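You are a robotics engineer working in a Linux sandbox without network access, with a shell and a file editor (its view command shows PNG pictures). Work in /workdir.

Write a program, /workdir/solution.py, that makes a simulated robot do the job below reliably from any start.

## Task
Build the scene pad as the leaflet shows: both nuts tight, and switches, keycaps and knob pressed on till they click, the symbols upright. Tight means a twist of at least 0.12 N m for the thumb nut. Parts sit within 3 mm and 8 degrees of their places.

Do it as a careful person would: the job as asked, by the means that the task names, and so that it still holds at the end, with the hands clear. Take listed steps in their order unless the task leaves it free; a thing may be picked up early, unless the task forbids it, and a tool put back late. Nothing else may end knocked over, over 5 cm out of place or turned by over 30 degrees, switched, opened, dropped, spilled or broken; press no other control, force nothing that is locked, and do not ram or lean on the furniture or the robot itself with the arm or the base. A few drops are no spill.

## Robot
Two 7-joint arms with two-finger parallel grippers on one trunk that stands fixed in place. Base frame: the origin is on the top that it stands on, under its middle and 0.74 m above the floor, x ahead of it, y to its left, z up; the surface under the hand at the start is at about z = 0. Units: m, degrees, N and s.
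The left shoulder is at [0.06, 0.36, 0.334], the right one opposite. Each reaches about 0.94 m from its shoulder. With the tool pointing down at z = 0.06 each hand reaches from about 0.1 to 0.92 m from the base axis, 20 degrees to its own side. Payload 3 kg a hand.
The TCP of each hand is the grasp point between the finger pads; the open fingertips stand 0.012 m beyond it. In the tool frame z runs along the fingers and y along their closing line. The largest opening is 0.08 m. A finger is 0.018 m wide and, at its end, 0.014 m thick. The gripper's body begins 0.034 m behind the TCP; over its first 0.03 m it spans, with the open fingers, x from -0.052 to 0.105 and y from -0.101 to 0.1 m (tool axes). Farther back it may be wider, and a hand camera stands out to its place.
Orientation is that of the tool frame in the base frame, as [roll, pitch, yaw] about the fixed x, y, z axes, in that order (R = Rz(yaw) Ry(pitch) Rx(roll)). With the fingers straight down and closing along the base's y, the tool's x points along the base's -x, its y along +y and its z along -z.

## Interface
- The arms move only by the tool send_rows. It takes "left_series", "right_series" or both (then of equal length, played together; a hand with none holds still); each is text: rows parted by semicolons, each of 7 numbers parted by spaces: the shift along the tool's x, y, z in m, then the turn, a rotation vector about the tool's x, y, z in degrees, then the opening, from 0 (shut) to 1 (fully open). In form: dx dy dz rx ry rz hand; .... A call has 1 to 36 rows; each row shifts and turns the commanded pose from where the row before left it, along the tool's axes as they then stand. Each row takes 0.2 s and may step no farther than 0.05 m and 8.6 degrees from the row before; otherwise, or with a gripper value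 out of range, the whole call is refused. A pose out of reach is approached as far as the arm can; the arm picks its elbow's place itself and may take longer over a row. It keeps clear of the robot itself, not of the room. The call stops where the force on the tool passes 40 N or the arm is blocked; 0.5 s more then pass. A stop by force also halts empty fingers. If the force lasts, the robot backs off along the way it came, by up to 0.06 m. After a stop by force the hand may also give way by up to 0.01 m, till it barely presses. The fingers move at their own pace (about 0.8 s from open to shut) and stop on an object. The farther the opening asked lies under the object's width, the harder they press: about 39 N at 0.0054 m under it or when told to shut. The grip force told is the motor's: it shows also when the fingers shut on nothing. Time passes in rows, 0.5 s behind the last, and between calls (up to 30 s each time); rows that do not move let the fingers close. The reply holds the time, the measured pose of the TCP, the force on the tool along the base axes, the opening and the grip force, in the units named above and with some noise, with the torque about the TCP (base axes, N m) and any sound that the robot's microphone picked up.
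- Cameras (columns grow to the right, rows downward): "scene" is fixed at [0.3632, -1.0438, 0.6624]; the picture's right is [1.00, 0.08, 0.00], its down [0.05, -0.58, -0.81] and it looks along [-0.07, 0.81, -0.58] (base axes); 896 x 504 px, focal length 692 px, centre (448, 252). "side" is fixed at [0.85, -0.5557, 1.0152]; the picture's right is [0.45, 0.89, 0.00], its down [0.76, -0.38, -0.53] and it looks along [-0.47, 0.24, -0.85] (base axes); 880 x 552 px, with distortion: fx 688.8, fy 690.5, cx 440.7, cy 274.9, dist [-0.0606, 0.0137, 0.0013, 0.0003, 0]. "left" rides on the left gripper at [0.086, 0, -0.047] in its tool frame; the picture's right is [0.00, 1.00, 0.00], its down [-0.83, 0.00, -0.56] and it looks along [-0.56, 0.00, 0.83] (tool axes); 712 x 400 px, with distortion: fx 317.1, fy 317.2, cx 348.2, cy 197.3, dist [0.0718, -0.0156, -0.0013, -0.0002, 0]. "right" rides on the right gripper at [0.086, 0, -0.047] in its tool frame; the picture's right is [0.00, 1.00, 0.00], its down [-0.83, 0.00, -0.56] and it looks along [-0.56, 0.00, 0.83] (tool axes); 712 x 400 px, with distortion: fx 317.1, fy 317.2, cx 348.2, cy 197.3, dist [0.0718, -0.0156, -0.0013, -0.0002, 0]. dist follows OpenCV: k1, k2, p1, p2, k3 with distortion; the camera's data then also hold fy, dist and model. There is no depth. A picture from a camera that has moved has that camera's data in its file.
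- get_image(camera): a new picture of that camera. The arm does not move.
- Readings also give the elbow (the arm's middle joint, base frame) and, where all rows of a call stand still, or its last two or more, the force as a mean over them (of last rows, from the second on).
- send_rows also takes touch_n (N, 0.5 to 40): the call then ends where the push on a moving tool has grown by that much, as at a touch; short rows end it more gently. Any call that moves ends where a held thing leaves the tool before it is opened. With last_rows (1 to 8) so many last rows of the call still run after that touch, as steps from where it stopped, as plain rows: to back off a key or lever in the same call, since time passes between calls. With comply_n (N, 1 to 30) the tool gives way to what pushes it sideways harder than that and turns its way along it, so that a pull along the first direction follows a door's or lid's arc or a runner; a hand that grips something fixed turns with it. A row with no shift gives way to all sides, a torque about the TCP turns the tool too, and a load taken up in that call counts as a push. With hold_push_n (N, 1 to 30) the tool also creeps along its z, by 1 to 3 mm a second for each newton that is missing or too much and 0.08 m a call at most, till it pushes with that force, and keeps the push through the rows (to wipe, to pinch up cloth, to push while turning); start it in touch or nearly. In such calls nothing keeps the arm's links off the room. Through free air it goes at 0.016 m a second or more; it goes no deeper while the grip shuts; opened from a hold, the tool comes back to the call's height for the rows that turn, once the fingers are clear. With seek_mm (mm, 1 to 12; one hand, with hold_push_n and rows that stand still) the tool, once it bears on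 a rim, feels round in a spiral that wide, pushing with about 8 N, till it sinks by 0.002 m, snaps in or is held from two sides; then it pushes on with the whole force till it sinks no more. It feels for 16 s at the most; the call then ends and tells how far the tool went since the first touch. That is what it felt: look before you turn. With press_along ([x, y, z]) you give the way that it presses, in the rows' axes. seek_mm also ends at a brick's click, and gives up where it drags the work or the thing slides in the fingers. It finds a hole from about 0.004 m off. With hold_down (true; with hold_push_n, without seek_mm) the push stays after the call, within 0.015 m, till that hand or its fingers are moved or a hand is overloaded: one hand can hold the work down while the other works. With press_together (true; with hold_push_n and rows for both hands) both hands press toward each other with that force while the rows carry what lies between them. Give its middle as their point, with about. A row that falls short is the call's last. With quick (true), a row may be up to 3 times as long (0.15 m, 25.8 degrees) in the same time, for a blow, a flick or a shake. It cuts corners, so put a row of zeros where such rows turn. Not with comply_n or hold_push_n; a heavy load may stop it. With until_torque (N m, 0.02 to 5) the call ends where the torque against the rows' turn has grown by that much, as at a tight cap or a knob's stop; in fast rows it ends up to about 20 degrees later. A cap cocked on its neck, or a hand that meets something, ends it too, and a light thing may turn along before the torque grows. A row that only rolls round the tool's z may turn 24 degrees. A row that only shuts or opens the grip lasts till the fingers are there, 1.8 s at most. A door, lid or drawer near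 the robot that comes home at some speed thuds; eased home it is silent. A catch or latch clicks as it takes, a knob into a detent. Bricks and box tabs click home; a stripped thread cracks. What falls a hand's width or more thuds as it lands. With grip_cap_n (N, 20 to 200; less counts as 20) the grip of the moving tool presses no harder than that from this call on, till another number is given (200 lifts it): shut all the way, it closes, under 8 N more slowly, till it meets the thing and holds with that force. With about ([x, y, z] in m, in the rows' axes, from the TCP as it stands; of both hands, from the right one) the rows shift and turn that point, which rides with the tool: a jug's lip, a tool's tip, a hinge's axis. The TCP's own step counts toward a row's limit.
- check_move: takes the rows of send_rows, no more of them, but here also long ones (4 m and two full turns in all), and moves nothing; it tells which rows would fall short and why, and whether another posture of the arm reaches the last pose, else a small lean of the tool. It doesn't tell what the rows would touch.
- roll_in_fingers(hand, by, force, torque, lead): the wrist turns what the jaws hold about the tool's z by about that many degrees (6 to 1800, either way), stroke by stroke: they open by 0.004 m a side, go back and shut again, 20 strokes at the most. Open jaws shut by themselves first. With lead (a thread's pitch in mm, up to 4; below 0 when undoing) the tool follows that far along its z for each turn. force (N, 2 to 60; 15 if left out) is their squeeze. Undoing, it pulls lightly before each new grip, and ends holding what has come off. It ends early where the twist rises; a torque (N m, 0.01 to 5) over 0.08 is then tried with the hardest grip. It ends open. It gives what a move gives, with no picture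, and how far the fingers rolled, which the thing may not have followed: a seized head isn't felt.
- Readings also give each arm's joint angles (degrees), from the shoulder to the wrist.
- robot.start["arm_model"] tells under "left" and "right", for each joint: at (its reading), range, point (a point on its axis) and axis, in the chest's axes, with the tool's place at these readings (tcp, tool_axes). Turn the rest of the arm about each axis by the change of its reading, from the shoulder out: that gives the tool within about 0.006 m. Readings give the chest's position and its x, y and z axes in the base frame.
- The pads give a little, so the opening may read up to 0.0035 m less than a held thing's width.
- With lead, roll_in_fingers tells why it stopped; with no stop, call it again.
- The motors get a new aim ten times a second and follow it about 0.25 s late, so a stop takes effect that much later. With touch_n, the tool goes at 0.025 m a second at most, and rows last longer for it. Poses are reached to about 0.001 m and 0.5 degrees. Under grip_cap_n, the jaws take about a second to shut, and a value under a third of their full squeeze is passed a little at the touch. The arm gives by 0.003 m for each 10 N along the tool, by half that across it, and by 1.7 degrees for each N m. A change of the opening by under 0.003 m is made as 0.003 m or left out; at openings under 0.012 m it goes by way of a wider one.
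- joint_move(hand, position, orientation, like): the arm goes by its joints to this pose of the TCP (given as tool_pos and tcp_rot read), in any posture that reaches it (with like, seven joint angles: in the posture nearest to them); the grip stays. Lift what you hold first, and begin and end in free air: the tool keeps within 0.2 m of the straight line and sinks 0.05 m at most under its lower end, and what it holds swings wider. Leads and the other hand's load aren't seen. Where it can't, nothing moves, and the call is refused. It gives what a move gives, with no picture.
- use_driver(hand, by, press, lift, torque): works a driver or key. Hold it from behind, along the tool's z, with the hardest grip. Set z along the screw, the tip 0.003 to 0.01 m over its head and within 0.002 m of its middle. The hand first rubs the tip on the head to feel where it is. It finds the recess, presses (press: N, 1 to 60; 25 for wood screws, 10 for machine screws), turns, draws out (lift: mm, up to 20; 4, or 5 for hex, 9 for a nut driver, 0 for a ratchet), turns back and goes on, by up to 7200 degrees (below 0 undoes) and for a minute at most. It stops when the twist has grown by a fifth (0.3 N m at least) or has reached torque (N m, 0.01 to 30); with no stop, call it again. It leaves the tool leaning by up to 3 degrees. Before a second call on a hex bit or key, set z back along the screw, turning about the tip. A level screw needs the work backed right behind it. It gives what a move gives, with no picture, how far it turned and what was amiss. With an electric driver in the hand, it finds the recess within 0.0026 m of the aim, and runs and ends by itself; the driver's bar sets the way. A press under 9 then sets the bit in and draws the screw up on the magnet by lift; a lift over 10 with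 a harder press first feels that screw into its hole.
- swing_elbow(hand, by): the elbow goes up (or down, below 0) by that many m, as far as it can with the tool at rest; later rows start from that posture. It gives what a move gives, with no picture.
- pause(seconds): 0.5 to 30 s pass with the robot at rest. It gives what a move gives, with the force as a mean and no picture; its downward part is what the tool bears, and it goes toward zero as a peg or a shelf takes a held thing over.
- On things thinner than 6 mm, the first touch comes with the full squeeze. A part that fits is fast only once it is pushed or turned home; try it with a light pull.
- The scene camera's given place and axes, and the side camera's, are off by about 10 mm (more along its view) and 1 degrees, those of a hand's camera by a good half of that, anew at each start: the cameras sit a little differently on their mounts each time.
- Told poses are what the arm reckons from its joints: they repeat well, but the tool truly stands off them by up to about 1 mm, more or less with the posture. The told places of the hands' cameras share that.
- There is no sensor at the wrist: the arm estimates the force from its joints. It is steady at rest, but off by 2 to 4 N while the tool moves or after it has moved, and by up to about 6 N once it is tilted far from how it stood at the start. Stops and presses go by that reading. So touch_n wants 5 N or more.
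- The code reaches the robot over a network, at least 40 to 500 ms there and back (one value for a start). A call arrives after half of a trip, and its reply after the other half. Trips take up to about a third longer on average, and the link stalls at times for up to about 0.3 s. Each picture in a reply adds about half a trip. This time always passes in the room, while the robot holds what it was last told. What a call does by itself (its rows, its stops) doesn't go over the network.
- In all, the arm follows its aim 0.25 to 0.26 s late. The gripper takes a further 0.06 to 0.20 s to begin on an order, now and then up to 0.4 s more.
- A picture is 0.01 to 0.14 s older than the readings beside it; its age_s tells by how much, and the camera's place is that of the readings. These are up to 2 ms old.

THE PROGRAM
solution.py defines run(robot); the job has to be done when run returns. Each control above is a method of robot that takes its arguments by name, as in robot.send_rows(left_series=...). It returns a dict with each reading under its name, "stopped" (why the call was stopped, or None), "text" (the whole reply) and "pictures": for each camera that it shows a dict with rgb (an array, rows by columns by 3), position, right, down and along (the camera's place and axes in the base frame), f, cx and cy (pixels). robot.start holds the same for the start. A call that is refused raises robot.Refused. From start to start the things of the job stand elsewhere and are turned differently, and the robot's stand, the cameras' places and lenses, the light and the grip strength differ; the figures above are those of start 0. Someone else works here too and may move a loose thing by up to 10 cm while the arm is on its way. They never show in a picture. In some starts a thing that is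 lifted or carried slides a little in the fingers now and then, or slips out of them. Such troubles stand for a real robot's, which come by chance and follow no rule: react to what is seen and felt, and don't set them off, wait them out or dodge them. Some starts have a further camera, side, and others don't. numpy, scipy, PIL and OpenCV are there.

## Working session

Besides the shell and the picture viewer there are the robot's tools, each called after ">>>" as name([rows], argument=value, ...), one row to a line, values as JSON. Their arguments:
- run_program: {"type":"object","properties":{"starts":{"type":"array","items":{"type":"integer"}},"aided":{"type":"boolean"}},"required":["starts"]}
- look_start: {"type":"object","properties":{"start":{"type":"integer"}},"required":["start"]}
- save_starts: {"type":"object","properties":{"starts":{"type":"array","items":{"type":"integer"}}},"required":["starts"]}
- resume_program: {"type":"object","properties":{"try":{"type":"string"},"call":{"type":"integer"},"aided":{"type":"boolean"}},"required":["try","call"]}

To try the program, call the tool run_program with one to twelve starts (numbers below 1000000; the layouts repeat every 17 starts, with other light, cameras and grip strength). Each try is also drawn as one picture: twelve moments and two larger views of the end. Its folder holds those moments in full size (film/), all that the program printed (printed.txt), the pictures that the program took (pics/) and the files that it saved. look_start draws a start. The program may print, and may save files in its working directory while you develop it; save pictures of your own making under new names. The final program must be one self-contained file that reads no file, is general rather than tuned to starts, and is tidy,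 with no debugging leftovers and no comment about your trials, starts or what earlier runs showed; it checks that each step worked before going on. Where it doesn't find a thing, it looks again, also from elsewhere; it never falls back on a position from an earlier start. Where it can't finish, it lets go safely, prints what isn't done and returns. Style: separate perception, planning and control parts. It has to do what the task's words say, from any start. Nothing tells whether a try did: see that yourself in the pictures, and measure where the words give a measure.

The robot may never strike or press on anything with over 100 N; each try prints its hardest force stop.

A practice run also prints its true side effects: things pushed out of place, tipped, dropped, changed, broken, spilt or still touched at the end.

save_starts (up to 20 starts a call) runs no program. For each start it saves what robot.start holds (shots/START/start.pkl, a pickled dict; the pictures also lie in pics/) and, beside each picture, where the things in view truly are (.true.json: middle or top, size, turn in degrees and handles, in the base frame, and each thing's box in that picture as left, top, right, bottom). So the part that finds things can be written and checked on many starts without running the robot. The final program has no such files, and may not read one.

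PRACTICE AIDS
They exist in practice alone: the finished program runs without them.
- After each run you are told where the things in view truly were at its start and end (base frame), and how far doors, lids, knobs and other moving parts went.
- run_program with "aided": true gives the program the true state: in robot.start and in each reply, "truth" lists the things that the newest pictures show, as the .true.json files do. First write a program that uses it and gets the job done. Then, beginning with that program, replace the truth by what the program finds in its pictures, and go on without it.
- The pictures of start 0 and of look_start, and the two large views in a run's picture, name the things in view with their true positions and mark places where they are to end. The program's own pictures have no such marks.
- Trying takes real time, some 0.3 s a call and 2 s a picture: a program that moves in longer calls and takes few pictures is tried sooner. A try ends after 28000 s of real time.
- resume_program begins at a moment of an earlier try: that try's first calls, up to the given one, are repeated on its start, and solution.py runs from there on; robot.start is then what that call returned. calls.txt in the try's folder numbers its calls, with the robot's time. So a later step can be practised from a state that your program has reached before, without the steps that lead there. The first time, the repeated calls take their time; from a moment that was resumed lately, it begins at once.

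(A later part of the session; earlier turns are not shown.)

```bash
cd /workdir && wc -l src/*.py dev/*.py && cat src/h_job.py
```

```text
   126 src/a_head.py
   251 src/b_sight.py
   176 src/c_shapes.py
   212 src/c_spot.py
   190 src/c_watch.py
   111 src/d_kin.py
   157 src/e_room.py
   250 src/f_grasp.py
   226 src/g_hand.py
   496 src/h_job.py
    46 dev/base0.py
    54 dev/cal1.py
    42 dev/cal2.py
    30 dev/cal3.py
    40 dev/cal4.py
   141 dev/core0.py
     8 dev/ed.py
    67 dev/geo.py
    16 dev/ins.py
    27 dev/kin0.py
    17 dev/kv.py
    23 dev/lib.py
    24 dev/mk_bv.py
    17 dev/mk_kn.py
    24 dev/mk_lf.py
    12 dev/mont.py
    13 dev/pv.py
    11 dev/q1.py
    35 dev/q2.py
    14 dev/q3.py
    17 dev/q4.py
    40 dev/show.py
     5 dev/t_b2.py
    43 dev/t_b3.py
    16 dev/t_b4.py
     4 dev/t_b5.py
    29 dev/t_blob.py
    22 dev/t_bv.py
    16 dev/t_cal.py
    31 dev/t_fit.py
     6 dev/t_held.py
    15 dev/t_keep.py
    32 dev/t_keep2.py
    34 dev/t_keep3.py
    24 dev/t_kin.py
    52 dev/t_kn.py
    15 dev/t_kn2.py
    18 dev/t_kn3.py
    19 dev/t_kn4.py
    22 dev/t_knob0.py
    19 dev/t_knob1.py
    27 dev/t_knob2.py
    29 dev/t_knob3.py
    28 dev/t_knob4.py
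    23 dev/t_knob5.py
    14 dev/t_knob6.py
    17 dev/t_leaf.py
    33 dev/t_lf.py
     9 dev/t_lf2.py
    10 dev/t_lf3.py
    21 dev/t_plan.py
    27 dev/t_probe.py
    27 dev/t_reach.py
    17 dev/t_regress.py
    13 dev/t_room.py
    26 dev/t_spot.py
    11 dev/t_sw0.py
     6 dev/t_sw1.py
     8 dev/t_sw2.py
    26 dev/t_sw3.py
    28 dev/t_why.py
    11 dev/truth.py
     6 dev/v.py
     6 dev/vm.py
    38 dev/x1.py
    18 dev/x10.py
    32 dev/x2.py
    14 dev/x3.py
    11 dev/x4.py
    22 dev/x5.py
    22 dev/x6.py
    20 dev/x7.py
    24 dev/x8.py
    52 dev/x9.py
   156 dev/x_hand.py
   109 dev/x_log.py
    17 dev/y1.py
    36 dev/y2.py
    29 dev/y3.py
    16 dev/y4.py
    40 dev/y5.py
    17 dev/y6.py
  4431 total


# ======================================================================================================
# The job
# ======================================================================================================

THREAD_PITCH = 0.8 * MM
ROW_MARGIN = 5.5 * MM                                       # how far the fingers can open between the rows of keys
NUDGES = 0.5 * MM * np.array([(0, 0), (1, 0), (-1, 0), (0, 1), (0, -1), (2, 0), (-2, 0), (1, 1), (-1, -1), (1, -1), (-1, 1),
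                              (3, 0), (-3, 0), (2, 1), (-2, -1), (2, -1), (-2, 1)])


class Job:
    def __init__(self, robot):
        self.link = Link(robot)
        self.room = Room([Arm(self.link, side) for side in SIDES])
        self.arm = self.room.arms[0]                        # the one at work; the other waits on its perch
        self.calibrated = []
        self.dice = np.random.default_rng(0)
        self.bench = self.planner = None
        self.setbacks = 0

    @property
    def arms(self):
        """The arms that can be used, the one at work first; only that one while it holds something."""
        return [self.arm] if self.arm.kind else sorted(self.calibrated, key=lambda arm: arm is not self.arm)

    # ---- getting about -------------------------------------------------------------------------------

    def lift_clear(self):
        clear = hovering(self.arm.kind, self.arm.aim)
        if clear[2, 3] > self.arm.aim[2, 3] + 5 * MM:
            self.arm.move(clear, 0.015)

    def park(self):
        self.lift_clear()
        self.arm.travel(self.room, PERCH, self.dice)

    def go(self, arm, q):
        if arm is not self.arm:
            self.park()
            self.arm = arm
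        self.lift_clear()
        arm.travel(self.room, q, self.dice)

    def go_over(self, arm, kind, tool):
        self.room.clutter = None
        q, _ = self.room.posture(arm, hovering(kind, tool), tool, arm.load)
        if q is None:
            raise NoWay(f"the place of the {kind.name} is out of reach")
        self.go(arm, q)

    # ---- looking -------------------------------------------------------------------------------------

    def picture(self, arm):
        """A view with the held part, the robot and the leaflet marked as hiding the rest."""
        view = arm.look()
        if arm.kind:
            self.watch_hold(view)
            view.hide(box_corners(view.tool @ arm.held, arm.kind.size, MM))
        view.hide_balls(self.room.in_the_way(arm, arm.q), 2 * MM)
        if self.bench:
            view.hide(leaflet_corners(self.bench.leaflet), 8)
        return view

    def look(self):
        view = self.picture(self.arm)
        self.bench.note(view)
        return view

    def look_at(self, point, distance):
        outlook = self.planner.outlook(self.arms, point, distance)
        try:
            if outlook:
                self.go(*outlook)
                return self.look()
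        except NoWay:
            return None

    def get_bearings(self):
        """Finds the leaflet and the base from high up."""
        for arm in self.room.arms:
            arm.rise(0.06)
        views = []
        for roll in (0, 50, -50, 0):
            for arm in sorted(self.room.arms, key=lambda arm: -arm.pose[0, 3]):
                arm.travel(self.room, PERCH + roll * np.eye(7)[6], self.dice)
            views += [self.picture(arm) for arm in self.room.arms]
            leaflet, base = find_leaflet_and_base(views)
            if leaflet is not None and base is not None:
                break
        else:
            raise Setback("the base or the leaflet wasn't found")
        for arm in self.room.arms:
            arm.travel(self.room, PERCH, self.dice)
        self.room.furnish(leaflet, base[:3, 1])
        self.bench = Bench(leaflet, base)
        self.planner = Planner(self.room, self.bench)
        for view in views:
            self.bench.note_sheets(view.without(leaflet_corners(leaflet)))

    def calibrate(self, arm):
        """Learns from the bare base how the camera sits on the hand."""
        views, mounts = [], []
        for q in self.planner.calibration_postures(arm):
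            self.go(arm, q)
            views.append(self.picture(arm))
            mounts.append(place_of(inv(arm.told_pose) @ views[-1].told))
            if len(views) == 1 and not self.bench.track_pad(views, wide=True):
                raise Setback("the base wasn't seen again")
        found = camera_fix_and_base(views, level(*place_of(self.bench.pad)[:2], 0, yaw_of(self.bench.pad)))
        if found is None:
            raise Setback(f"the views of the {arm.side} camera don't agree")
        arm.camera_fix, self.bench.pad = found
        arm.mount, arm.reading_fix = frame(np.mean(mounts[:4], 0), MOUNT[:3, :3]), np.eye(4)
        with suppress(NoWay):
            self.feel_deck(arm)
        for view in views:
            view.fix = arm.camera_fix
            self.bench.note(view)
        self.calibrated.append(arm)

    def feel_deck(self, arm):
        """Touches the base, and so learns how high over the fingertips the camera is."""
        touching = self.planner.easiest(arm, [self.bench.pad @ level(0, 0, DECK_Z, yaw) @ TIPS_TO_TOOL for yaw in (0, 180)])
        self.go_over(arm, NUT, touching)
        arm.grip(0)
        arm.move(raised(touching, 8 * MM), 0.02)
        if arm.touch(touching[2, 3] - 6 * MM):
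            arm.table_z = tips_of(arm.pose)[2] - DECK_Z
            view = self.picture(arm)
            base = settle(base_edges, [view], self.bench.pad, (3 * MM, 3 * MM, 3 * MM, 0.2, 0.2, 1), (12, 8, 5, 3, 2, 1.5))
            error = (inv(base.pose) @ view.tool @ shift(z=FINGERTIP))[2, 3] - DECK_Z
            if base.support > 0.5 and abs(error) < 2.5 * MM:
                arm.camera_fix = inv(MOUNT) @ shift(z=-error) @ MOUNT @ arm.camera_fix
        self.lift_clear()
        arm.grip(0.04)

    def examine(self, kind, lead):
        """The pose of the part that was seen at the lead, from a close look, or None."""
        view = self.look_at(place_of(lead), 0.24 if kind.name in SHEET_COLOURS else 0.16)
        leads = [pose for pose in self.bench.leads(kind, unlikely=True) if apart(pose, lead) < 0.03]
        if view:
            sighting = discover(kind, view.before_robot(), min(leads, key=partial(apart, lead), default=lead))
            if sighting.support > kind.sure:
                return sighting.pose

    def find(self, kind):
        """The pose of a loose part of this kind; searches the table outward from the pad if none is known."""
        for _ in range(2):
            doubted = []
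            while True:
                leads = [lead for lead in self.bench.leads(kind, unlikely=not len(self.bench.unseen))
                         if all(apart(lead, other) > 0.015 for other in doubted)]
                if leads:
                    part = self.examine(kind, leads[0])
                    if part is not None:
                        return part
                    doubted.append(leads[0])
                elif len(self.bench.unseen):
                    self.look_at(self.bench.next_to_search(), 0.32)
                else:
                    break
            self.bench.search_anew()
        raise Setback(f"no {kind.name} was found")

    def see_again(self, kind, part):
        sighting = locate(kind, self.look().before_robot(), part)
        if sighting.support < 0.85 * kind.sure:
            raise Setback(f"the {kind.name} isn't where it was")
        return sighting.pose

    def watch_hold(self, view):
        """Measures the held part in the fingers, where it may have slid down."""
        arm, kind, held = self.arm, self.arm.kind, view.tool @ self.arm.held
        sheet = kind.name in SHEET_COLOURS
        sighting = recognise(kind, view, held, (2 * MM, 2 * MM, MM, 2, 2, 2) if sheet else (MM, MM, 0.2 * MM, 0.2, 0.2, 1))
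        if sighting.support < kind.sure + 0.13 or kind is KNOB:
            spreads = (2 * MM, 2 * MM, 2 * MM, 4, 4, 4) if sheet else (0.4 * MM, 0.4 * MM, MM, 2, 2, 2)
            slid = best(recognise(kind, view, raised(held, -depth * MM), spreads) for depth in range(-4, 14))
            if slid.support > sighting.support + (0 if sheet else 0.15):
                sighting = slid
        arm.held_well = sighting.support > 0.85 * kind.sure
        if arm.held_well:
            arm.held = inv(view.tool) @ sighting.pose

    def watch_pad(self, earlier=()):
        """Measures the held part and the pad in a new view, which is returned."""
        view = self.picture(self.arm)
        if not self.arm.held_well:
            raise Setback(f"the {self.arm.kind.name} doesn't sit well in the fingers")
        if not self.bench.track_pad([*earlier, view]) and not self.bench.track_pad([view], wide=True):
            self.find_pad()
            raise Setback("the pad wasn't where it had been")
        return view

    def find_pad(self):
        for distance in (0.22, 0.36):
            view = self.look_at(place_of(self.bench.pad), distance)
            if view and (self.bench.track_pad([view]) or self.bench.track_pad([view], wide=True)):
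                return
        raise Setback("the pad wasn't found")

    def left_in_seat(self, seat):
        """The pose of a small part that an earlier try has left standing in the seat, or None."""
        view = self.look_at(place_of(self.bench.pad @ seat.pose), 0.15)
        if view and self.bench.track_pad([view]):
            sighting = best(settle(shape, [view], raised(self.bench.pad @ seat.pose, height), (MM, MM, 2 * MM, 3, 3, 4))
                            for shape in (seat.edges, seat.kind.marks) for height in np.arange(0, seat.entry + 2 * MM, 2 * MM))
            if sighting.support > seat.kind.sure + 0.1:
                return sighting.pose

    # ---- taking and putting down ---------------------------------------------------------------------

    def take(self, kind, part, plan):
        arm, sheet = plan.arm, kind.name in SHEET_COLOURS
        self.go_over(arm, kind, part @ plan.grip)
        arm.grip(opening_for(kind))
        part = self.see_again(kind, part)
        tool = part @ plan.grip
        near = backed(tool, max(0.026 if kind is BOARD else 0.018, 0.06 - (plan.grip @ MOUNT)[2, 3]))
        if not arm.can_reach(near, raised(tool, 2 * MM), tool):
            raise NoWay(f"the {arm.side} hand can't get at the {kind.name} this way")
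        arm.move(near, 0.02)
        part = self.see_again(kind, part)
        tool = part @ plan.grip
        landing = raised(tool, 3 * MM)
        arm.move(backed(landing, 0.015), 0.02)
        arm.steer(backed(landing, 0.013), 0.8 * MM)
        if tilt_of(tool) > 5:
            arm.touch(landing[2, 3], backed)
        over_table = lowest_point(plan.grip)
        arm.touch(tool[2, 3] - (0 if sheet else over_table + 4 * MM))
        error = arm.pose[2, 3] - tool[2, 3] + (0 if sheet else over_table)
        if error > 3 * MM:
            raise NoWay(f"the fingers met something at the {kind.name}")
        if not sheet:                                       # the table that was felt gives the part's true height
            part = raised(part, error)
            arm.table_z = part[2, 3]
            arm.rise(over_table + 0.3 * MM)
        self.close_on(kind, part)
        self.bench.taken(kind, part)
        arm.move(backed(raised(arm.aim, 5 * MM), 7 * MM), 4 * MM)
        self.lift_clear()
        self.picture(arm)

    def close_on(self, kind, part):
        arm, opening = self.arm, self.arm.opening
        arm.grip(0)
        if not -5 * MM < arm.gap - kind.width < 0.4 * kind.size[0]:
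            arm.grip(opening)
            raise NoWay(f"the fingers missed the {kind.name}")
        arm.kind, arm.held, arm.held_gap = kind, inv(arm.pose) @ part, arm.gap
        if kind.name not in SHEET_COLOURS:
            arm.held[1, 3] = 0.0

    def retake(self, seat, part):
        """Takes hold of a part that stands in its seat, which also sets it straight."""
        plan = self.planner.at_seat(self.arms, seat)
        part = self.bench.pad @ level(*apply(inv(self.bench.pad), place_of(part)))
        self.go_over(plan.arm, seat.kind, part @ plan.grip)
        self.arm.grip(seat.kind.width + ROW_MARGIN)
        self.arm.steer(raised(part @ plan.grip, 0.014), 0.5 * MM)
        self.arm.touch((part @ plan.grip)[2, 3])
        self.close_on(seat.kind, part)

    def release(self, kind, margin):
        self.arm.kind = None
        self.arm.grip(kind.width + margin)

    def set_down(self, goal):
        """Puts the held part on the table."""
        arm, kind = self.arm, self.arm.kind
        tool = goal @ inv(arm.held)
        self.go_over(arm, kind, tool)
        self.look()
        if not fingers_clear(tool, opening_for(kind), self.bench.clutter()):
            raise Setback("the free spot is taken")
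        tool = goal @ inv(arm.held)
        arm.move(raised(tool, 0.025), 0.02)
        borne = arm.touch(tool[2, 3] - 5 * MM)
        part = arm.pose @ arm.held
        if not borne or part[2, 3] > goal[2, 3] + (0.016 if kind.name in SHEET_COLOURS else 0.008):
            self.bench.laid_down(KNOB, part)                # the part that is most easily overlooked
            raise Setback("the spot isn't bare table")
        self.release(kind, 0.012)
        self.bench.laid_down(kind, part)
        self.lift_clear()

    def put_aside(self):
        arm = self.arm
        self.lift_clear()
        plans = self.planner.aside(arm.kind, [Plan(0, arm, inv(arm.held), None)])
        if not plans:
            raise Setback(f"there is no room to put the {arm.kind.name} down")
        self.set_down(plans[0].goal)

    # ---- fitting -------------------------------------------------------------------------------------

    def insert(self, seat, goal):
        """Lowers the held part into its seat as far as it goes lightly."""
        arm, sheet = self.arm, seat.kind.name in SHEET_COLOURS

        def over_seat(height):
            return raised(self.bench.pad @ goal @ inv(arm.held), height)

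        self.go_over(arm, seat.kind, over_seat(0))
        if sheet:                                           # step aside, since the sheet hides the pad
            arm.move(frame(-0.08 * self.bench.pad[:3, 1] * np.sign(self.bench.pad[:3, 1] @ arm.aim[:3, 0] + 0.5)) @ arm.aim, 0.02)
        overview = self.watch_pad()
        arm.move(hovering(seat.kind, over_seat(0)), 0.02)
        arm.move(over_seat(seat.entry + 0.015), 0.02)
        arm.move(over_seat(seat.entry + 3 * MM), 4 * MM)
        drift = np.zeros(3)
        for nudge in NUDGES:
            for _ in range(2):
                self.watch_pad([overview] if sheet else [])
                target, before = frame(-drift) @ over_seat(seat.entry + 3 * MM) @ shift(*nudge), arm.aim
                arm.steer(target, lever=0.1 if sheet else 0.01)
                if norm(place_of(arm.aim) - place_of(before)) < 1.5 * MM:
                    break
            start = arm.pose
            arm.touch(start[2, 3] - self.over_home(seat) - MM)
            if self.over_home(seat) < seat.entered:
                return
            drift = np.clip(tips_of(arm.pose) - tips_of(start), -0.5 * MM, 0.5 * MM) * [1, 1, 0]
            arm.rise(start[2, 3] - arm.pose[2, 3], 4 * MM)
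        raise Setback(f"the {seat.label} didn't go in")

    def over_home(self, seat):
        """How far the held part is over its place."""
        return (self.arm.pose @ self.arm.held)[2, 3] - self.arm.table_z - seat.pose[2, 3]

    def screw_tight(self, seat):
        """Turns the held nut down its stud till it has resisted twice, and then a little more."""
        arm, height, stops = self.arm, self.over_home(seat), 0
        home = place_of(raised(arm.pose @ arm.held, -height))

        def line_up():                                      # the hand drifts from stroke to stroke
            arm.move(raised(level(*home, yaw_of(arm.pose @ DOWN)) @ NUT.grips[0] @ TIPS_TO_TOOL, max(height, 0.0)), 2 * MM)

        if arm.held[2, 3] - FINGERTIP - NUT.grips[0][2, 3] > 1.5 * MM:
            self.release(NUT, ROW_MARGIN)
            line_up()
        arm.kind = None
        while stops < 2:
            turned, reason = arm.screw(450, THREAD_PITCH, 0.2)
            height -= THREAD_PITCH * turned / 360
            if reason and "twist" not in reason or height < -3.5 * MM:
                raise Setback(f"the {seat.label} doesn't get tight")
            stops += bool(reason)
            line_up()
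        if height > 2.5 * MM:
            arm.screw(-720, -THREAD_PITCH, 0.3)
            raise Setback(f"the {seat.label} jammed on its way down")
        arm.screw(90, THREAD_PITCH, 0.3)

    def press_top(self, seat, height):
        """Presses with the shut fingers on a part that stands that far over its place."""
        arm = self.arm
        top = self.bench.pad @ seat.pose
        top[2, 3] = arm.table_z + seat.pose[2, 3] + height + seat.kind.size[2]
        top = top @ turn("z", round(yaw_of(inv(top) @ arm.pose @ DOWN) / 180) * 180) @ TIPS_TO_TOOL
        arm.rise(top[2, 3] + 0.01 - arm.pose[2, 3], 5 * MM)
        arm.grip(0)
        arm.steer(raised(top, 0.007), 0.5 * MM)
        arm.touch(top[2, 3] - height - 2 * MM)
        arm.press(37, 0.012)

    def fasten(self, seat, clicks):
        """Makes the part, which the fingers hold in its seat, fast; the fingers let go of it in any case."""
        arm, kind, height = self.arm, seat.kind, self.over_home(seat)
        try:
            if kind.name in SHEET_COLOURS:
                arm.press(9, 0.02)
                if self.over_home(seat) > 2.2 * MM:
                    raise Setback(f"the {seat.label} doesn't lie flat")
            elif kind is NUT:
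                self.screw_tight(seat)
            elif kind is not SWITCH and self.link.clicks == clicks:
                arm.press(24, height + MM)
        finally:
            self.release(kind, 0.012 if kind.name in SHEET_COLOURS else ROW_MARGIN)
        if kind.name not in SHEET_COLOURS and kind is not NUT:
            if self.link.clicks == clicks:
                self.press_top(seat, height)
            if self.link.clicks == clicks:
                raise Setback(f"the {seat.label} didn't click")

    def try_to_take(self, kind, part, plan):
        """Tells whether the part was taken; a way that doesn't work isn't planned again."""
        try:
            self.take(kind, part, plan)
        except NoWay as setback:
            if self.arm.kind:
                raise
            print(f"Trying another way, as {setback}.")
            self.planner.failed.append((plan.arm, part @ plan.grip))
        return self.arm.kind is not None

    def move_aside(self, kind, part, plans):
        if self.try_to_take(kind, part, plans[0]):
            self.set_down(plans[0].goal)

    def make_room(self, part):
        """Moves the nearest loose part that can be taken away from this one."""
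        for kind, lead in self.bench.neighbours(part):
            neighbour = self.examine(kind, lead)
            plans = [] if neighbour is None else self.planner.out_of_corner(self.arms, kind, neighbour)
            if plans:
                return self.move_aside(kind, neighbour, plans)
        self.planner.failed.clear()
        raise Setback("a part lies out of reach")

    def fetch(self, seat):
        """Takes a part for the seat, by way of a free spot if it lies awkwardly. Returns its goal in the pad."""
        kind = seat.kind
        for attempt in range(16):
            part = self.find(kind)
            direct = self.planner.to_seat(self.arms, part, seat)
            cost = direct[0].cost if direct else np.inf
            detours = self.planner.out_of_corner(self.arms, kind, part) if cost > EASY + 20 * attempt else []
            if detours and detours[0].cost < cost - 15:
                self.move_aside(kind, part, detours)
            elif direct:
                fair = [plan for plan in direct if plan.cost < cost + 40]
                plan = fair[self.setbacks % len(fair)]
                if self.try_to_take(kind, part, plan):
                    return plan.goal
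            else:
                self.make_room(part)
        raise Setback(f"the {kind.name} couldn't be taken")

    def mount(self, seat):
        kind = seat.kind
        part = self.left_in_seat(seat) if self.setbacks and kind.name not in SHEET_COLOURS else None
        if part is None:
            goal = self.fetch(seat)
        else:
            self.retake(seat, part)
            goal = seat.pose
        clicks = self.link.clicks
        if part is None or kind is not NUT or self.over_home(seat) > seat.entered:
            self.insert(seat, goal)
        self.fasten(seat, clicks)
        self.bench.mounted.append(seat)

    # ---- the whole -----------------------------------------------------------------------------------

    def recover(self):
        if self.arm.kind:
            self.put_aside()
        self.lift_clear()

    def persist(self, action, *arguments, tries=7):
        """Tries again after each setback, with empty fingers; raises the last one if nothing helps."""
        for self.setbacks in range(tries):
            try:
                if self.setbacks:
                    self.recover()
                return action(*arguments)
            except Setback as setback:
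                print(f"Setback: {setback}.")
                if isinstance(setback, Dropped):
                    self.bench.dropped(setback.kind, setback.place)
                if self.setbacks == tries - 1:
                    raise

    def build(self):
        self.get_bearings()
        for arm in self.room.arms:
            with suppress(Setback):
                self.persist(self.calibrate, arm, tries=3)
        if not self.calibrated:
            raise Setback("no camera could be calibrated")
        for seat in SEATS:
            self.persist(self.mount, seat)

    def finish(self):
        """Puts down what is still held, takes the hands away and tells what isn't done."""
        if self.bench:
            with suppress(Setback):
                self.persist(self.recover, tries=3)
            with suppress(Setback):
                self.persist(self.park, tries=3)
        missing = [seat.label for seat in SEATS if not self.bench or seat not in self.bench.mounted]
        print(f"Not done: {', '.join(missing)}." if missing else "The scene pad is built.")


def run(robot):
    job = Job(robot)
    try:
        job.build()
    except Setback as setback:
        print(f"Giving up: {setback}.")
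    job.finish()
```

```bash
cd /workdir && cat src/a_head.py src/c_watch.py
```

```text
"""Builds the scene pad with two arms, guided by the hand cameras.

The file has five parts: the product and rigid motions, perception, planning, control, and the job.
Lengths are in m and angles in degrees; poses are 4x4 matrices in the base frame unless named otherwise.
"""
import copy
import itertools
from collections import namedtuple
from contextlib import suppress
from functools import cached_property, partial, reduce

import cv2
import numpy as np
from numpy.linalg import inv, norm
from scipy.ndimage import gaussian_filter, gaussian_filter1d, uniform_filter1d
from scipy.spatial import ConvexHull
from scipy.spatial.distance import cdist
from scipy.spatial.transform import Rotation

MM = 1e-3
SIDES = ("left", "right")

# ======================================================================================================
# The product. Pad frame: origin on the table under the base's middle, x to the right and y to the back
# as the leaflet's view from above shows it (the orange stripe is at the front).
# ======================================================================================================

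DECK_Z = 14 * MM
BOARD_THICK = 1.6 * MM
PLATE_THICK = 5 * MM
PLATE_Z = DECK_Z + BOARD_THICK + PLATE_THICK
SHEET = (160 * MM, 58 * MM)                                 # length and width of both board and plate
STUDS = [(-70 * MM, 12 * MM), (70 * MM, 12 * MM)]
STUD_TOP = 34 * MM
SHAFT = (38 * MM, 0.0)
SHAFT_TOP = 37 * MM
KEYS = {
    "record": (-42 * MM, 17.5 * MM), "play": (-18 * MM, 17.5 * MM), "pause": (6 * MM, 17.5 * MM),
    "stop": (-42 * MM, -17.5 * MM), "plus": (-18 * MM, -17.5 * MM), "minus": (6 * MM, -17.5 * MM),
}
SWITCH_Z = PLATE_Z - 5 * MM                                 # underside of a switch that is home
LEAFLET_WIDTH, LEAFLET_HEIGHT, LEAFLET_LEAN, LEAFLET_DEPTH = 0.42, 0.265, 0.13, 0.193


# ======================================================================================================
# Rigid motions
# ======================================================================================================

def frame(position=(0.0, 0.0, 0.0), rotation=np.eye(3)):
    pose = np.eye(4)
    pose[:3, :3], pose[:3, 3] = rotation, position
    return pose


def shift(x=0.0, y=0.0, z=0.0):
    return frame((x, y, z))


def turn(axis, degrees):
    """Rotation about "x", "y" or "z"; an array of angles gives an array of poses."""
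    angle = np.radians(degrees)
    i, j = {"x": (1, 2), "y": (2, 0), "z": (0, 1)}[axis]
    pose = np.tile(np.eye(4), np.shape(angle) + (1, 1))
    pose[..., i, i] = pose[..., j, j] = np.cos(angle)
    pose[..., j, i], pose[..., i, j] = np.sin(angle), -np.sin(angle)
    return pose


def level(x, y, z=0.0, yaw=0.0):
    return shift(x, y, z) @ turn("z", yaw)


def twist(step):
    """The pose of a shift and a rotation vector, as six numbers."""
    return frame(step[:3], cv2.Rodrigues(np.radians(np.asarray(step[3:6], float)))[0])


def untwist(pose):
    return np.r_[pose[:3, 3], Rotation.from_matrix(pose[:3, :3]).as_rotvec(degrees=True)]


def blend(a, b, share):
    return a @ twist(share * untwist(inv(a) @ b))


def apply(pose, points):
    return np.asarray(points) @ pose[:3, :3].T + pose[:3, 3]


def place_of(pose):
    return pose[:3, 3]


def yaw_of(pose):
    return np.degrees(np.arctan2(pose[1, 0], pose[0, 0]))


def tilt_of(pose):
    return np.degrees(np.arccos(min(1.0, abs(pose[2, 2]))))


def apart(a, b):
    """Level distance between two poses."""
    return norm(a[:2, 3] - b[:2, 3])


def raised(pose, height):
    return shift(z=height) @ pose


def backed(tool, height):
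    """The pose that is that much higher, back along the fingers."""
    return tool @ shift(z=height / min(tool[2, 2], -0.5))


def wrap(degrees, period=360):
    return (degrees + period / 2) % period - period / 2


def unit(vectors):
    return vectors / (norm(vectors, axis=-1, keepdims=True) + 1e-12)


DOWN = turn("y", 180)                                       # fingers down, the camera looking along +x
FINGERTIP = 12.4 * MM                                       # how far the fingers reach beyond the TCP
FULL_OPENING = 0.08


PAD_BOX = np.array([176, 76, 16]) * MM
LOOK_ALIKES = {"nut": ["pause"], "pause": ["nut"], "knob": ["stop"], "stop": ["knob"], "switch": ["record"],
               "record": ["switch"]}
Portrait = namedtuple("Portrait", "arm view pad")            # a view of the pad from above, and the pad's pose in it


class Bench:
    """What is known about the table: the pad, the leaflet, the loose parts and the ground not yet searched."""

    def __init__(self, leaflet, pad):
        self.leaflet, self.pad = leaflet, pad
        self.mounted = []
        self.sheets = {"board": None, "plate": None}        # those that lie loose, with their poses once seen
        self.rest = None                                    # where the plate lay on its rails
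        self.blobs = []
        self.mishaps = []                                   # kinds' names, with places where such a part fell or was missed
        self.suspect = None                                 # the newest of these places, till a part is taken again
        self.search_anew()

    def search_anew(self):
        cells = ground((0, 0), 0.52, 0.04).reshape(-1, 3)
        cells = apply(self.pad, cells[(np.abs(cells[:, :2]) > (0.12, 0.07)).any(1)]) * [1, 1, 0]
        self.unseen = cells[self.in_the_open(cells, 0.025)]

    def in_the_open(self, places, margin):
        """Whether the places are on the table round the pad, and neither under nor behind the leaflet."""
        x, y, _ = apply(inv(self.leaflet), places).T
        near = (np.abs(apply(inv(self.pad), places)[..., :2]) < np.array([0.56, 0.38]) - 1.6 * margin).all(-1)
        return near & ((np.abs(x) > LEAFLET_WIDTH / 2 + margin) | (y < -margin))

    def note(self, view):
        """Replaces what was known by what the view shows, as far as it shows it well."""
        eye = place_of(view.camera)
        self.note_sheets(view)
        view = view.without(box_corners(self.pad, PAD_BOX), box_corners(self.pad, (0.155, 0.05, 0.04)))
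        for pose in self.sheets.values():
            if pose is not None:
                view.hide(box_corners(pose, (*SHEET, PLATE_THICK), 2 * MM))

        def shown(places):
            around = np.reshape(places, (-1, 1, 3)) + square(36, z=8)
            near = (np.abs(around - eye)[..., :2] < min(1.5 * eye[2], 0.33)).all((1, 2))
            return near & view.plan(np.ones(view.hidden.shape, np.uint8), around).all(1)

        fresh = [blob for blob in blobs(view) if self.in_the_open(blob.place, 0)]
        kept = []
        for old in self.blobs:
            twins = [k for k, new in enumerate(fresh) if norm(new.place - old.place) < 0.018]
            if twins and fresh[twins[0]].distance > 1.3 * old.distance:
                fresh[twins[0]] = old
            elif not twins and not shown(old.place)[0]:
                kept.append(old)
        self.blobs = kept + fresh
        if len(self.unseen):
            self.unseen = self.unseen[~shown(self.unseen)]

    def note_sheets(self, view):
        eye = place_of(view.camera)
        for name in self.sheets:
            if eye[2] > 0.2:
                stencil = sheet_stencil(SHEET_COLOURS[name], 10)
                pose, score = best_match([view], stencil, eye, min(1.6 * eye[2], 0.7), 5 * MM, range(0, 180, 6))
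                if score > 0.75:
                    self.sheets[name] = raised(pose, 8 * MM)

    def leads(self, kind, unlikely=False):
        """Rough poses at which such a part may lie, the likeliest first."""
        if kind.name in SHEET_COLOURS:
            return [pose for pose in [self.sheets.get(kind.name)] if pose is not None]
        names = [kind.name] + LOOK_ALIKES.get(kind.name, [])
        names += [name for name in SMALL_KINDS if unlikely and name not in names]
        nearest_first = sorted(self.blobs, key=lambda blob: norm(blob.place - place_of(self.pad)))
        places = [blob.place for name in names for blob in nearest_first if blob.name == name]
        if unlikely:                                        # a part that has fallen against something makes no blob
            places += [place + step for place in self.mishaps_of(kind)[-2:] for step in (np.zeros(3), *circle(48, count=6))]
        return [frame(place) for place in places]

    def mishaps_of(self, kind):
        return [place for name, place in self.mishaps if name == kind.name]

    def upset(self, kind):
        """Blobs that may be a part of this kind which has tipped over, the likeliest first."""
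        def doubt(blob):
            return min((norm(blob.place - place) for place in self.mishaps_of(kind)), default=0.1) - 0.1 * (blob.name == kind.name)

        return sorted((blob for blob in self.blobs if doubt(blob) < 0.1), key=doubt)

    def neighbours(self, part):
        """Kinds and rough poses of the small parts that lie close to this one, the nearest first."""
        others = [(SMALL_KINDS[blob.name], frame(blob.place)) for blob in self.blobs]
        return sorted((pair for pair in others if 0.015 < apart(pair[1], part) < 0.13), key=lambda pair: apart(pair[1], part))

    def next_to_search(self):
        """The unseen place nearest to the suspect one, or else to the pad; it then counts as searched."""
        middle = place_of(self.pad) if self.suspect is None else self.suspect
        place = self.unseen[norm(self.unseen - middle, axis=1).argmin()]
        self.unseen = self.unseen[norm(self.unseen - place, axis=1) > 0.06]
        return place

    def taken(self, kind, pose):
        self.blobs = [blob for blob in self.blobs if apart(frame(blob.place), pose) > 0.015]
        self.sheets.pop(kind.name, None)
        self.suspect = None
        if kind is PLATE and self.rest is None and pose[2, 3] > 8 * MM:
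            self.rest = pose

    def laid_down(self, kind, pose):
        if kind.name in SHEET_COLOURS:
            self.sheets[kind.name] = pose
        else:
            self.blobs.append(Blob(apply(pose, (0, 0, 8 * MM)) * [1, 1, 0], kind.name, 0.2))
        if kind.marks is None:
            self.mishaps.append((kind.name, self.blobs[-1].place))

    def dropped(self, kind, place):
        """A part fell near this place: the search starts there."""
        if kind.name in SHEET_COLOURS:
            self.sheets[kind.name] = None
        self.search_anew()
        self.suspect = place * [1, 1, 0]
        self.mishaps.append((kind.name, self.suspect))

    def clutter(self, but=None):
        """Balls that stand for what lies on the table, without the part at the given pose."""
        balls = [(*blob.place[:2], 0.006, 0.0125) for blob in self.blobs
                 if but is None or norm(blob.place[:2] - but[:2, 3]) > 0.015]
        balls += [(*apply(self.pad, (*pin, 0.031)), 0.006) for pin in STUDS + [SHAFT] * bool(self.mounted)]
        balls += [(*apply(self.pad @ seat.pose, (0, 0, seat.kind.size[2] - 0.007)), 0.0105) for seat in self.mounted[2:]]
        slabs = [(self.pad, PAD_BOX, 0.003)] + [(self.pad, SHEET, PLATE_Z - 0.01)] * (len(self.mounted) >= 2)
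        slabs += [(pose, SHEET, 0.0) for pose in self.sheets.values()
                  if pose is not None and (but is None or apart(pose, but) > 0.03)]
        for pose, size, height in slabs:
            places = np.meshgrid(*(np.linspace(-0.5, 0.5, count) * (side - 0.018) for side, count in zip(size, (12, 4))))
            balls += [(*apply(pose, (x, y, height)), 0.01) for x, y in zip(*map(np.ravel, places))]
        rest, ahead = (self.sheets.get("plate"), 0.14) if self.rest is None else (self.rest, 0.04)
        if rest is not None:                                # its rails may lie to either side till the plate is seen closely
            balls += [(*apply(rest, (x, y, 0))[:2], 0.006, 0.007) for x in (-0.045, 0.045) for y in np.arange(-0.135, ahead, 0.01)]
        return np.array(balls)

    @property
    def top(self):
        """The edges and the stencil of the pad as far as it is built."""
        if len(self.mounted) >= 2:
            return partial(built_edges, self.mounted), sheet_stencil("orange", PLATE_Z / MM)
        if self.mounted:
            return covered_base_edges, sheet_stencil("green", DECK_Z / MM)
        return base_edges, BASE_STENCIL

    def track_pad(self, views, wide=False):
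        """Measures the pad anew, since it slides easily. Tells whether it was found."""
        edges, stencil = self.top
        guess = level(*place_of(self.pad), yaw_of(self.pad))
        if wide:
            yaws = yaw_of(guess) + np.arange(-60, 61, 4)
            guess = best_match(views, stencil, place_of(guess), 0.25, 3 * MM, yaws)[0]
        for reaches, needed in (((5, 3, 2, 1.5), 0.7), ((20, 15, 10, 7, 5, 3, 2, 1.5), 0.42)):
            sighting = settle(edges, views, guess, (4 * MM, 4 * MM, 1.5 * MM, 0.3, 0.3, 3), reaches)
            if sighting.support > needed and sighting.count > 24:
                self.pad = sighting.pose
                return True
        return False

    def relief(self, points):
        """Heights of the pad, as far as it is built, at points of its frame."""
        boxes = [((0, 0), PAD_BOX[:2], 9 * MM), ((0, 0), SHEET, PLATE_Z)]
        boxes += [(pin, 6 * MM, top) for pin, top in zip(STUDS + [SHAFT], (STUD_TOP, STUD_TOP, SHAFT_TOP))]
        for seat in self.mounted[2:]:
            top = seat.pose[2, 3] + seat.kind.size[2]
            boxes += [(seat.pose[:2, 3], seat.kind.width, top - 3.5 * MM * (seat.kind is SWITCH)), (seat.pose[:2, 3], 5 * MM, top)]
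        return np.max([top * (np.abs(points[..., :2] - middle) < np.divide(size, 2)).all(-1) for middle, size, top in boxes], 0)

    def stray(self, portrait, view):
        """Points of the pad's frame that fill a thing which has come to lie on or at the pad since the portrait; or None."""
        grid = ground((0, 0), 0.12, MM)[55:-55] + (0, 0, 0.025)
        (old, was_shown), (new, shown) = (
            [own.plan(image, apply(pad, grid)) for image in (cv2.GaussianBlur(own.tints, (0, 0), 0.8), np.ones(own.hidden.shape))]
            for own, pad in ((portrait.view, portrait.pad), (view, self.pad)))
        weights, leeway = np.float32([0.6, 1, 0.7]), np.ones((3, 3))
        change = norm((new - np.clip(new, cv2.erode(old, leeway), cv2.dilate(old, leeway))) * weights, axis=2)
        change = np.where(self.relief(grid) > 0, change, np.minimum(change, 1.3 * norm(new * weights, axis=2)))
        odd = ramp(change, 0.1, 0.22) * (was_shown * shown > 0)
        lumps = cv2.GaussianBlur(odd, (0, 0), 5)
        if lumps.max() < 0.25:
            return None
        points = grid[(odd > 0.5) & (norm(grid - grid.reshape(-1, 3)[lumps.argmax()], axis=2) < 0.016)]
        rays = points - place_of(inv(self.pad) @ view.camera)
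        layers = [points + rays * (z - 0.025) / rays[:, 2:] for z in np.arange(0.046, 0.005, -0.002)]
        return next(layer for layer in layers if layer[0, 2] < np.percentile(self.relief(layer), 70) + 7 * MM)
```

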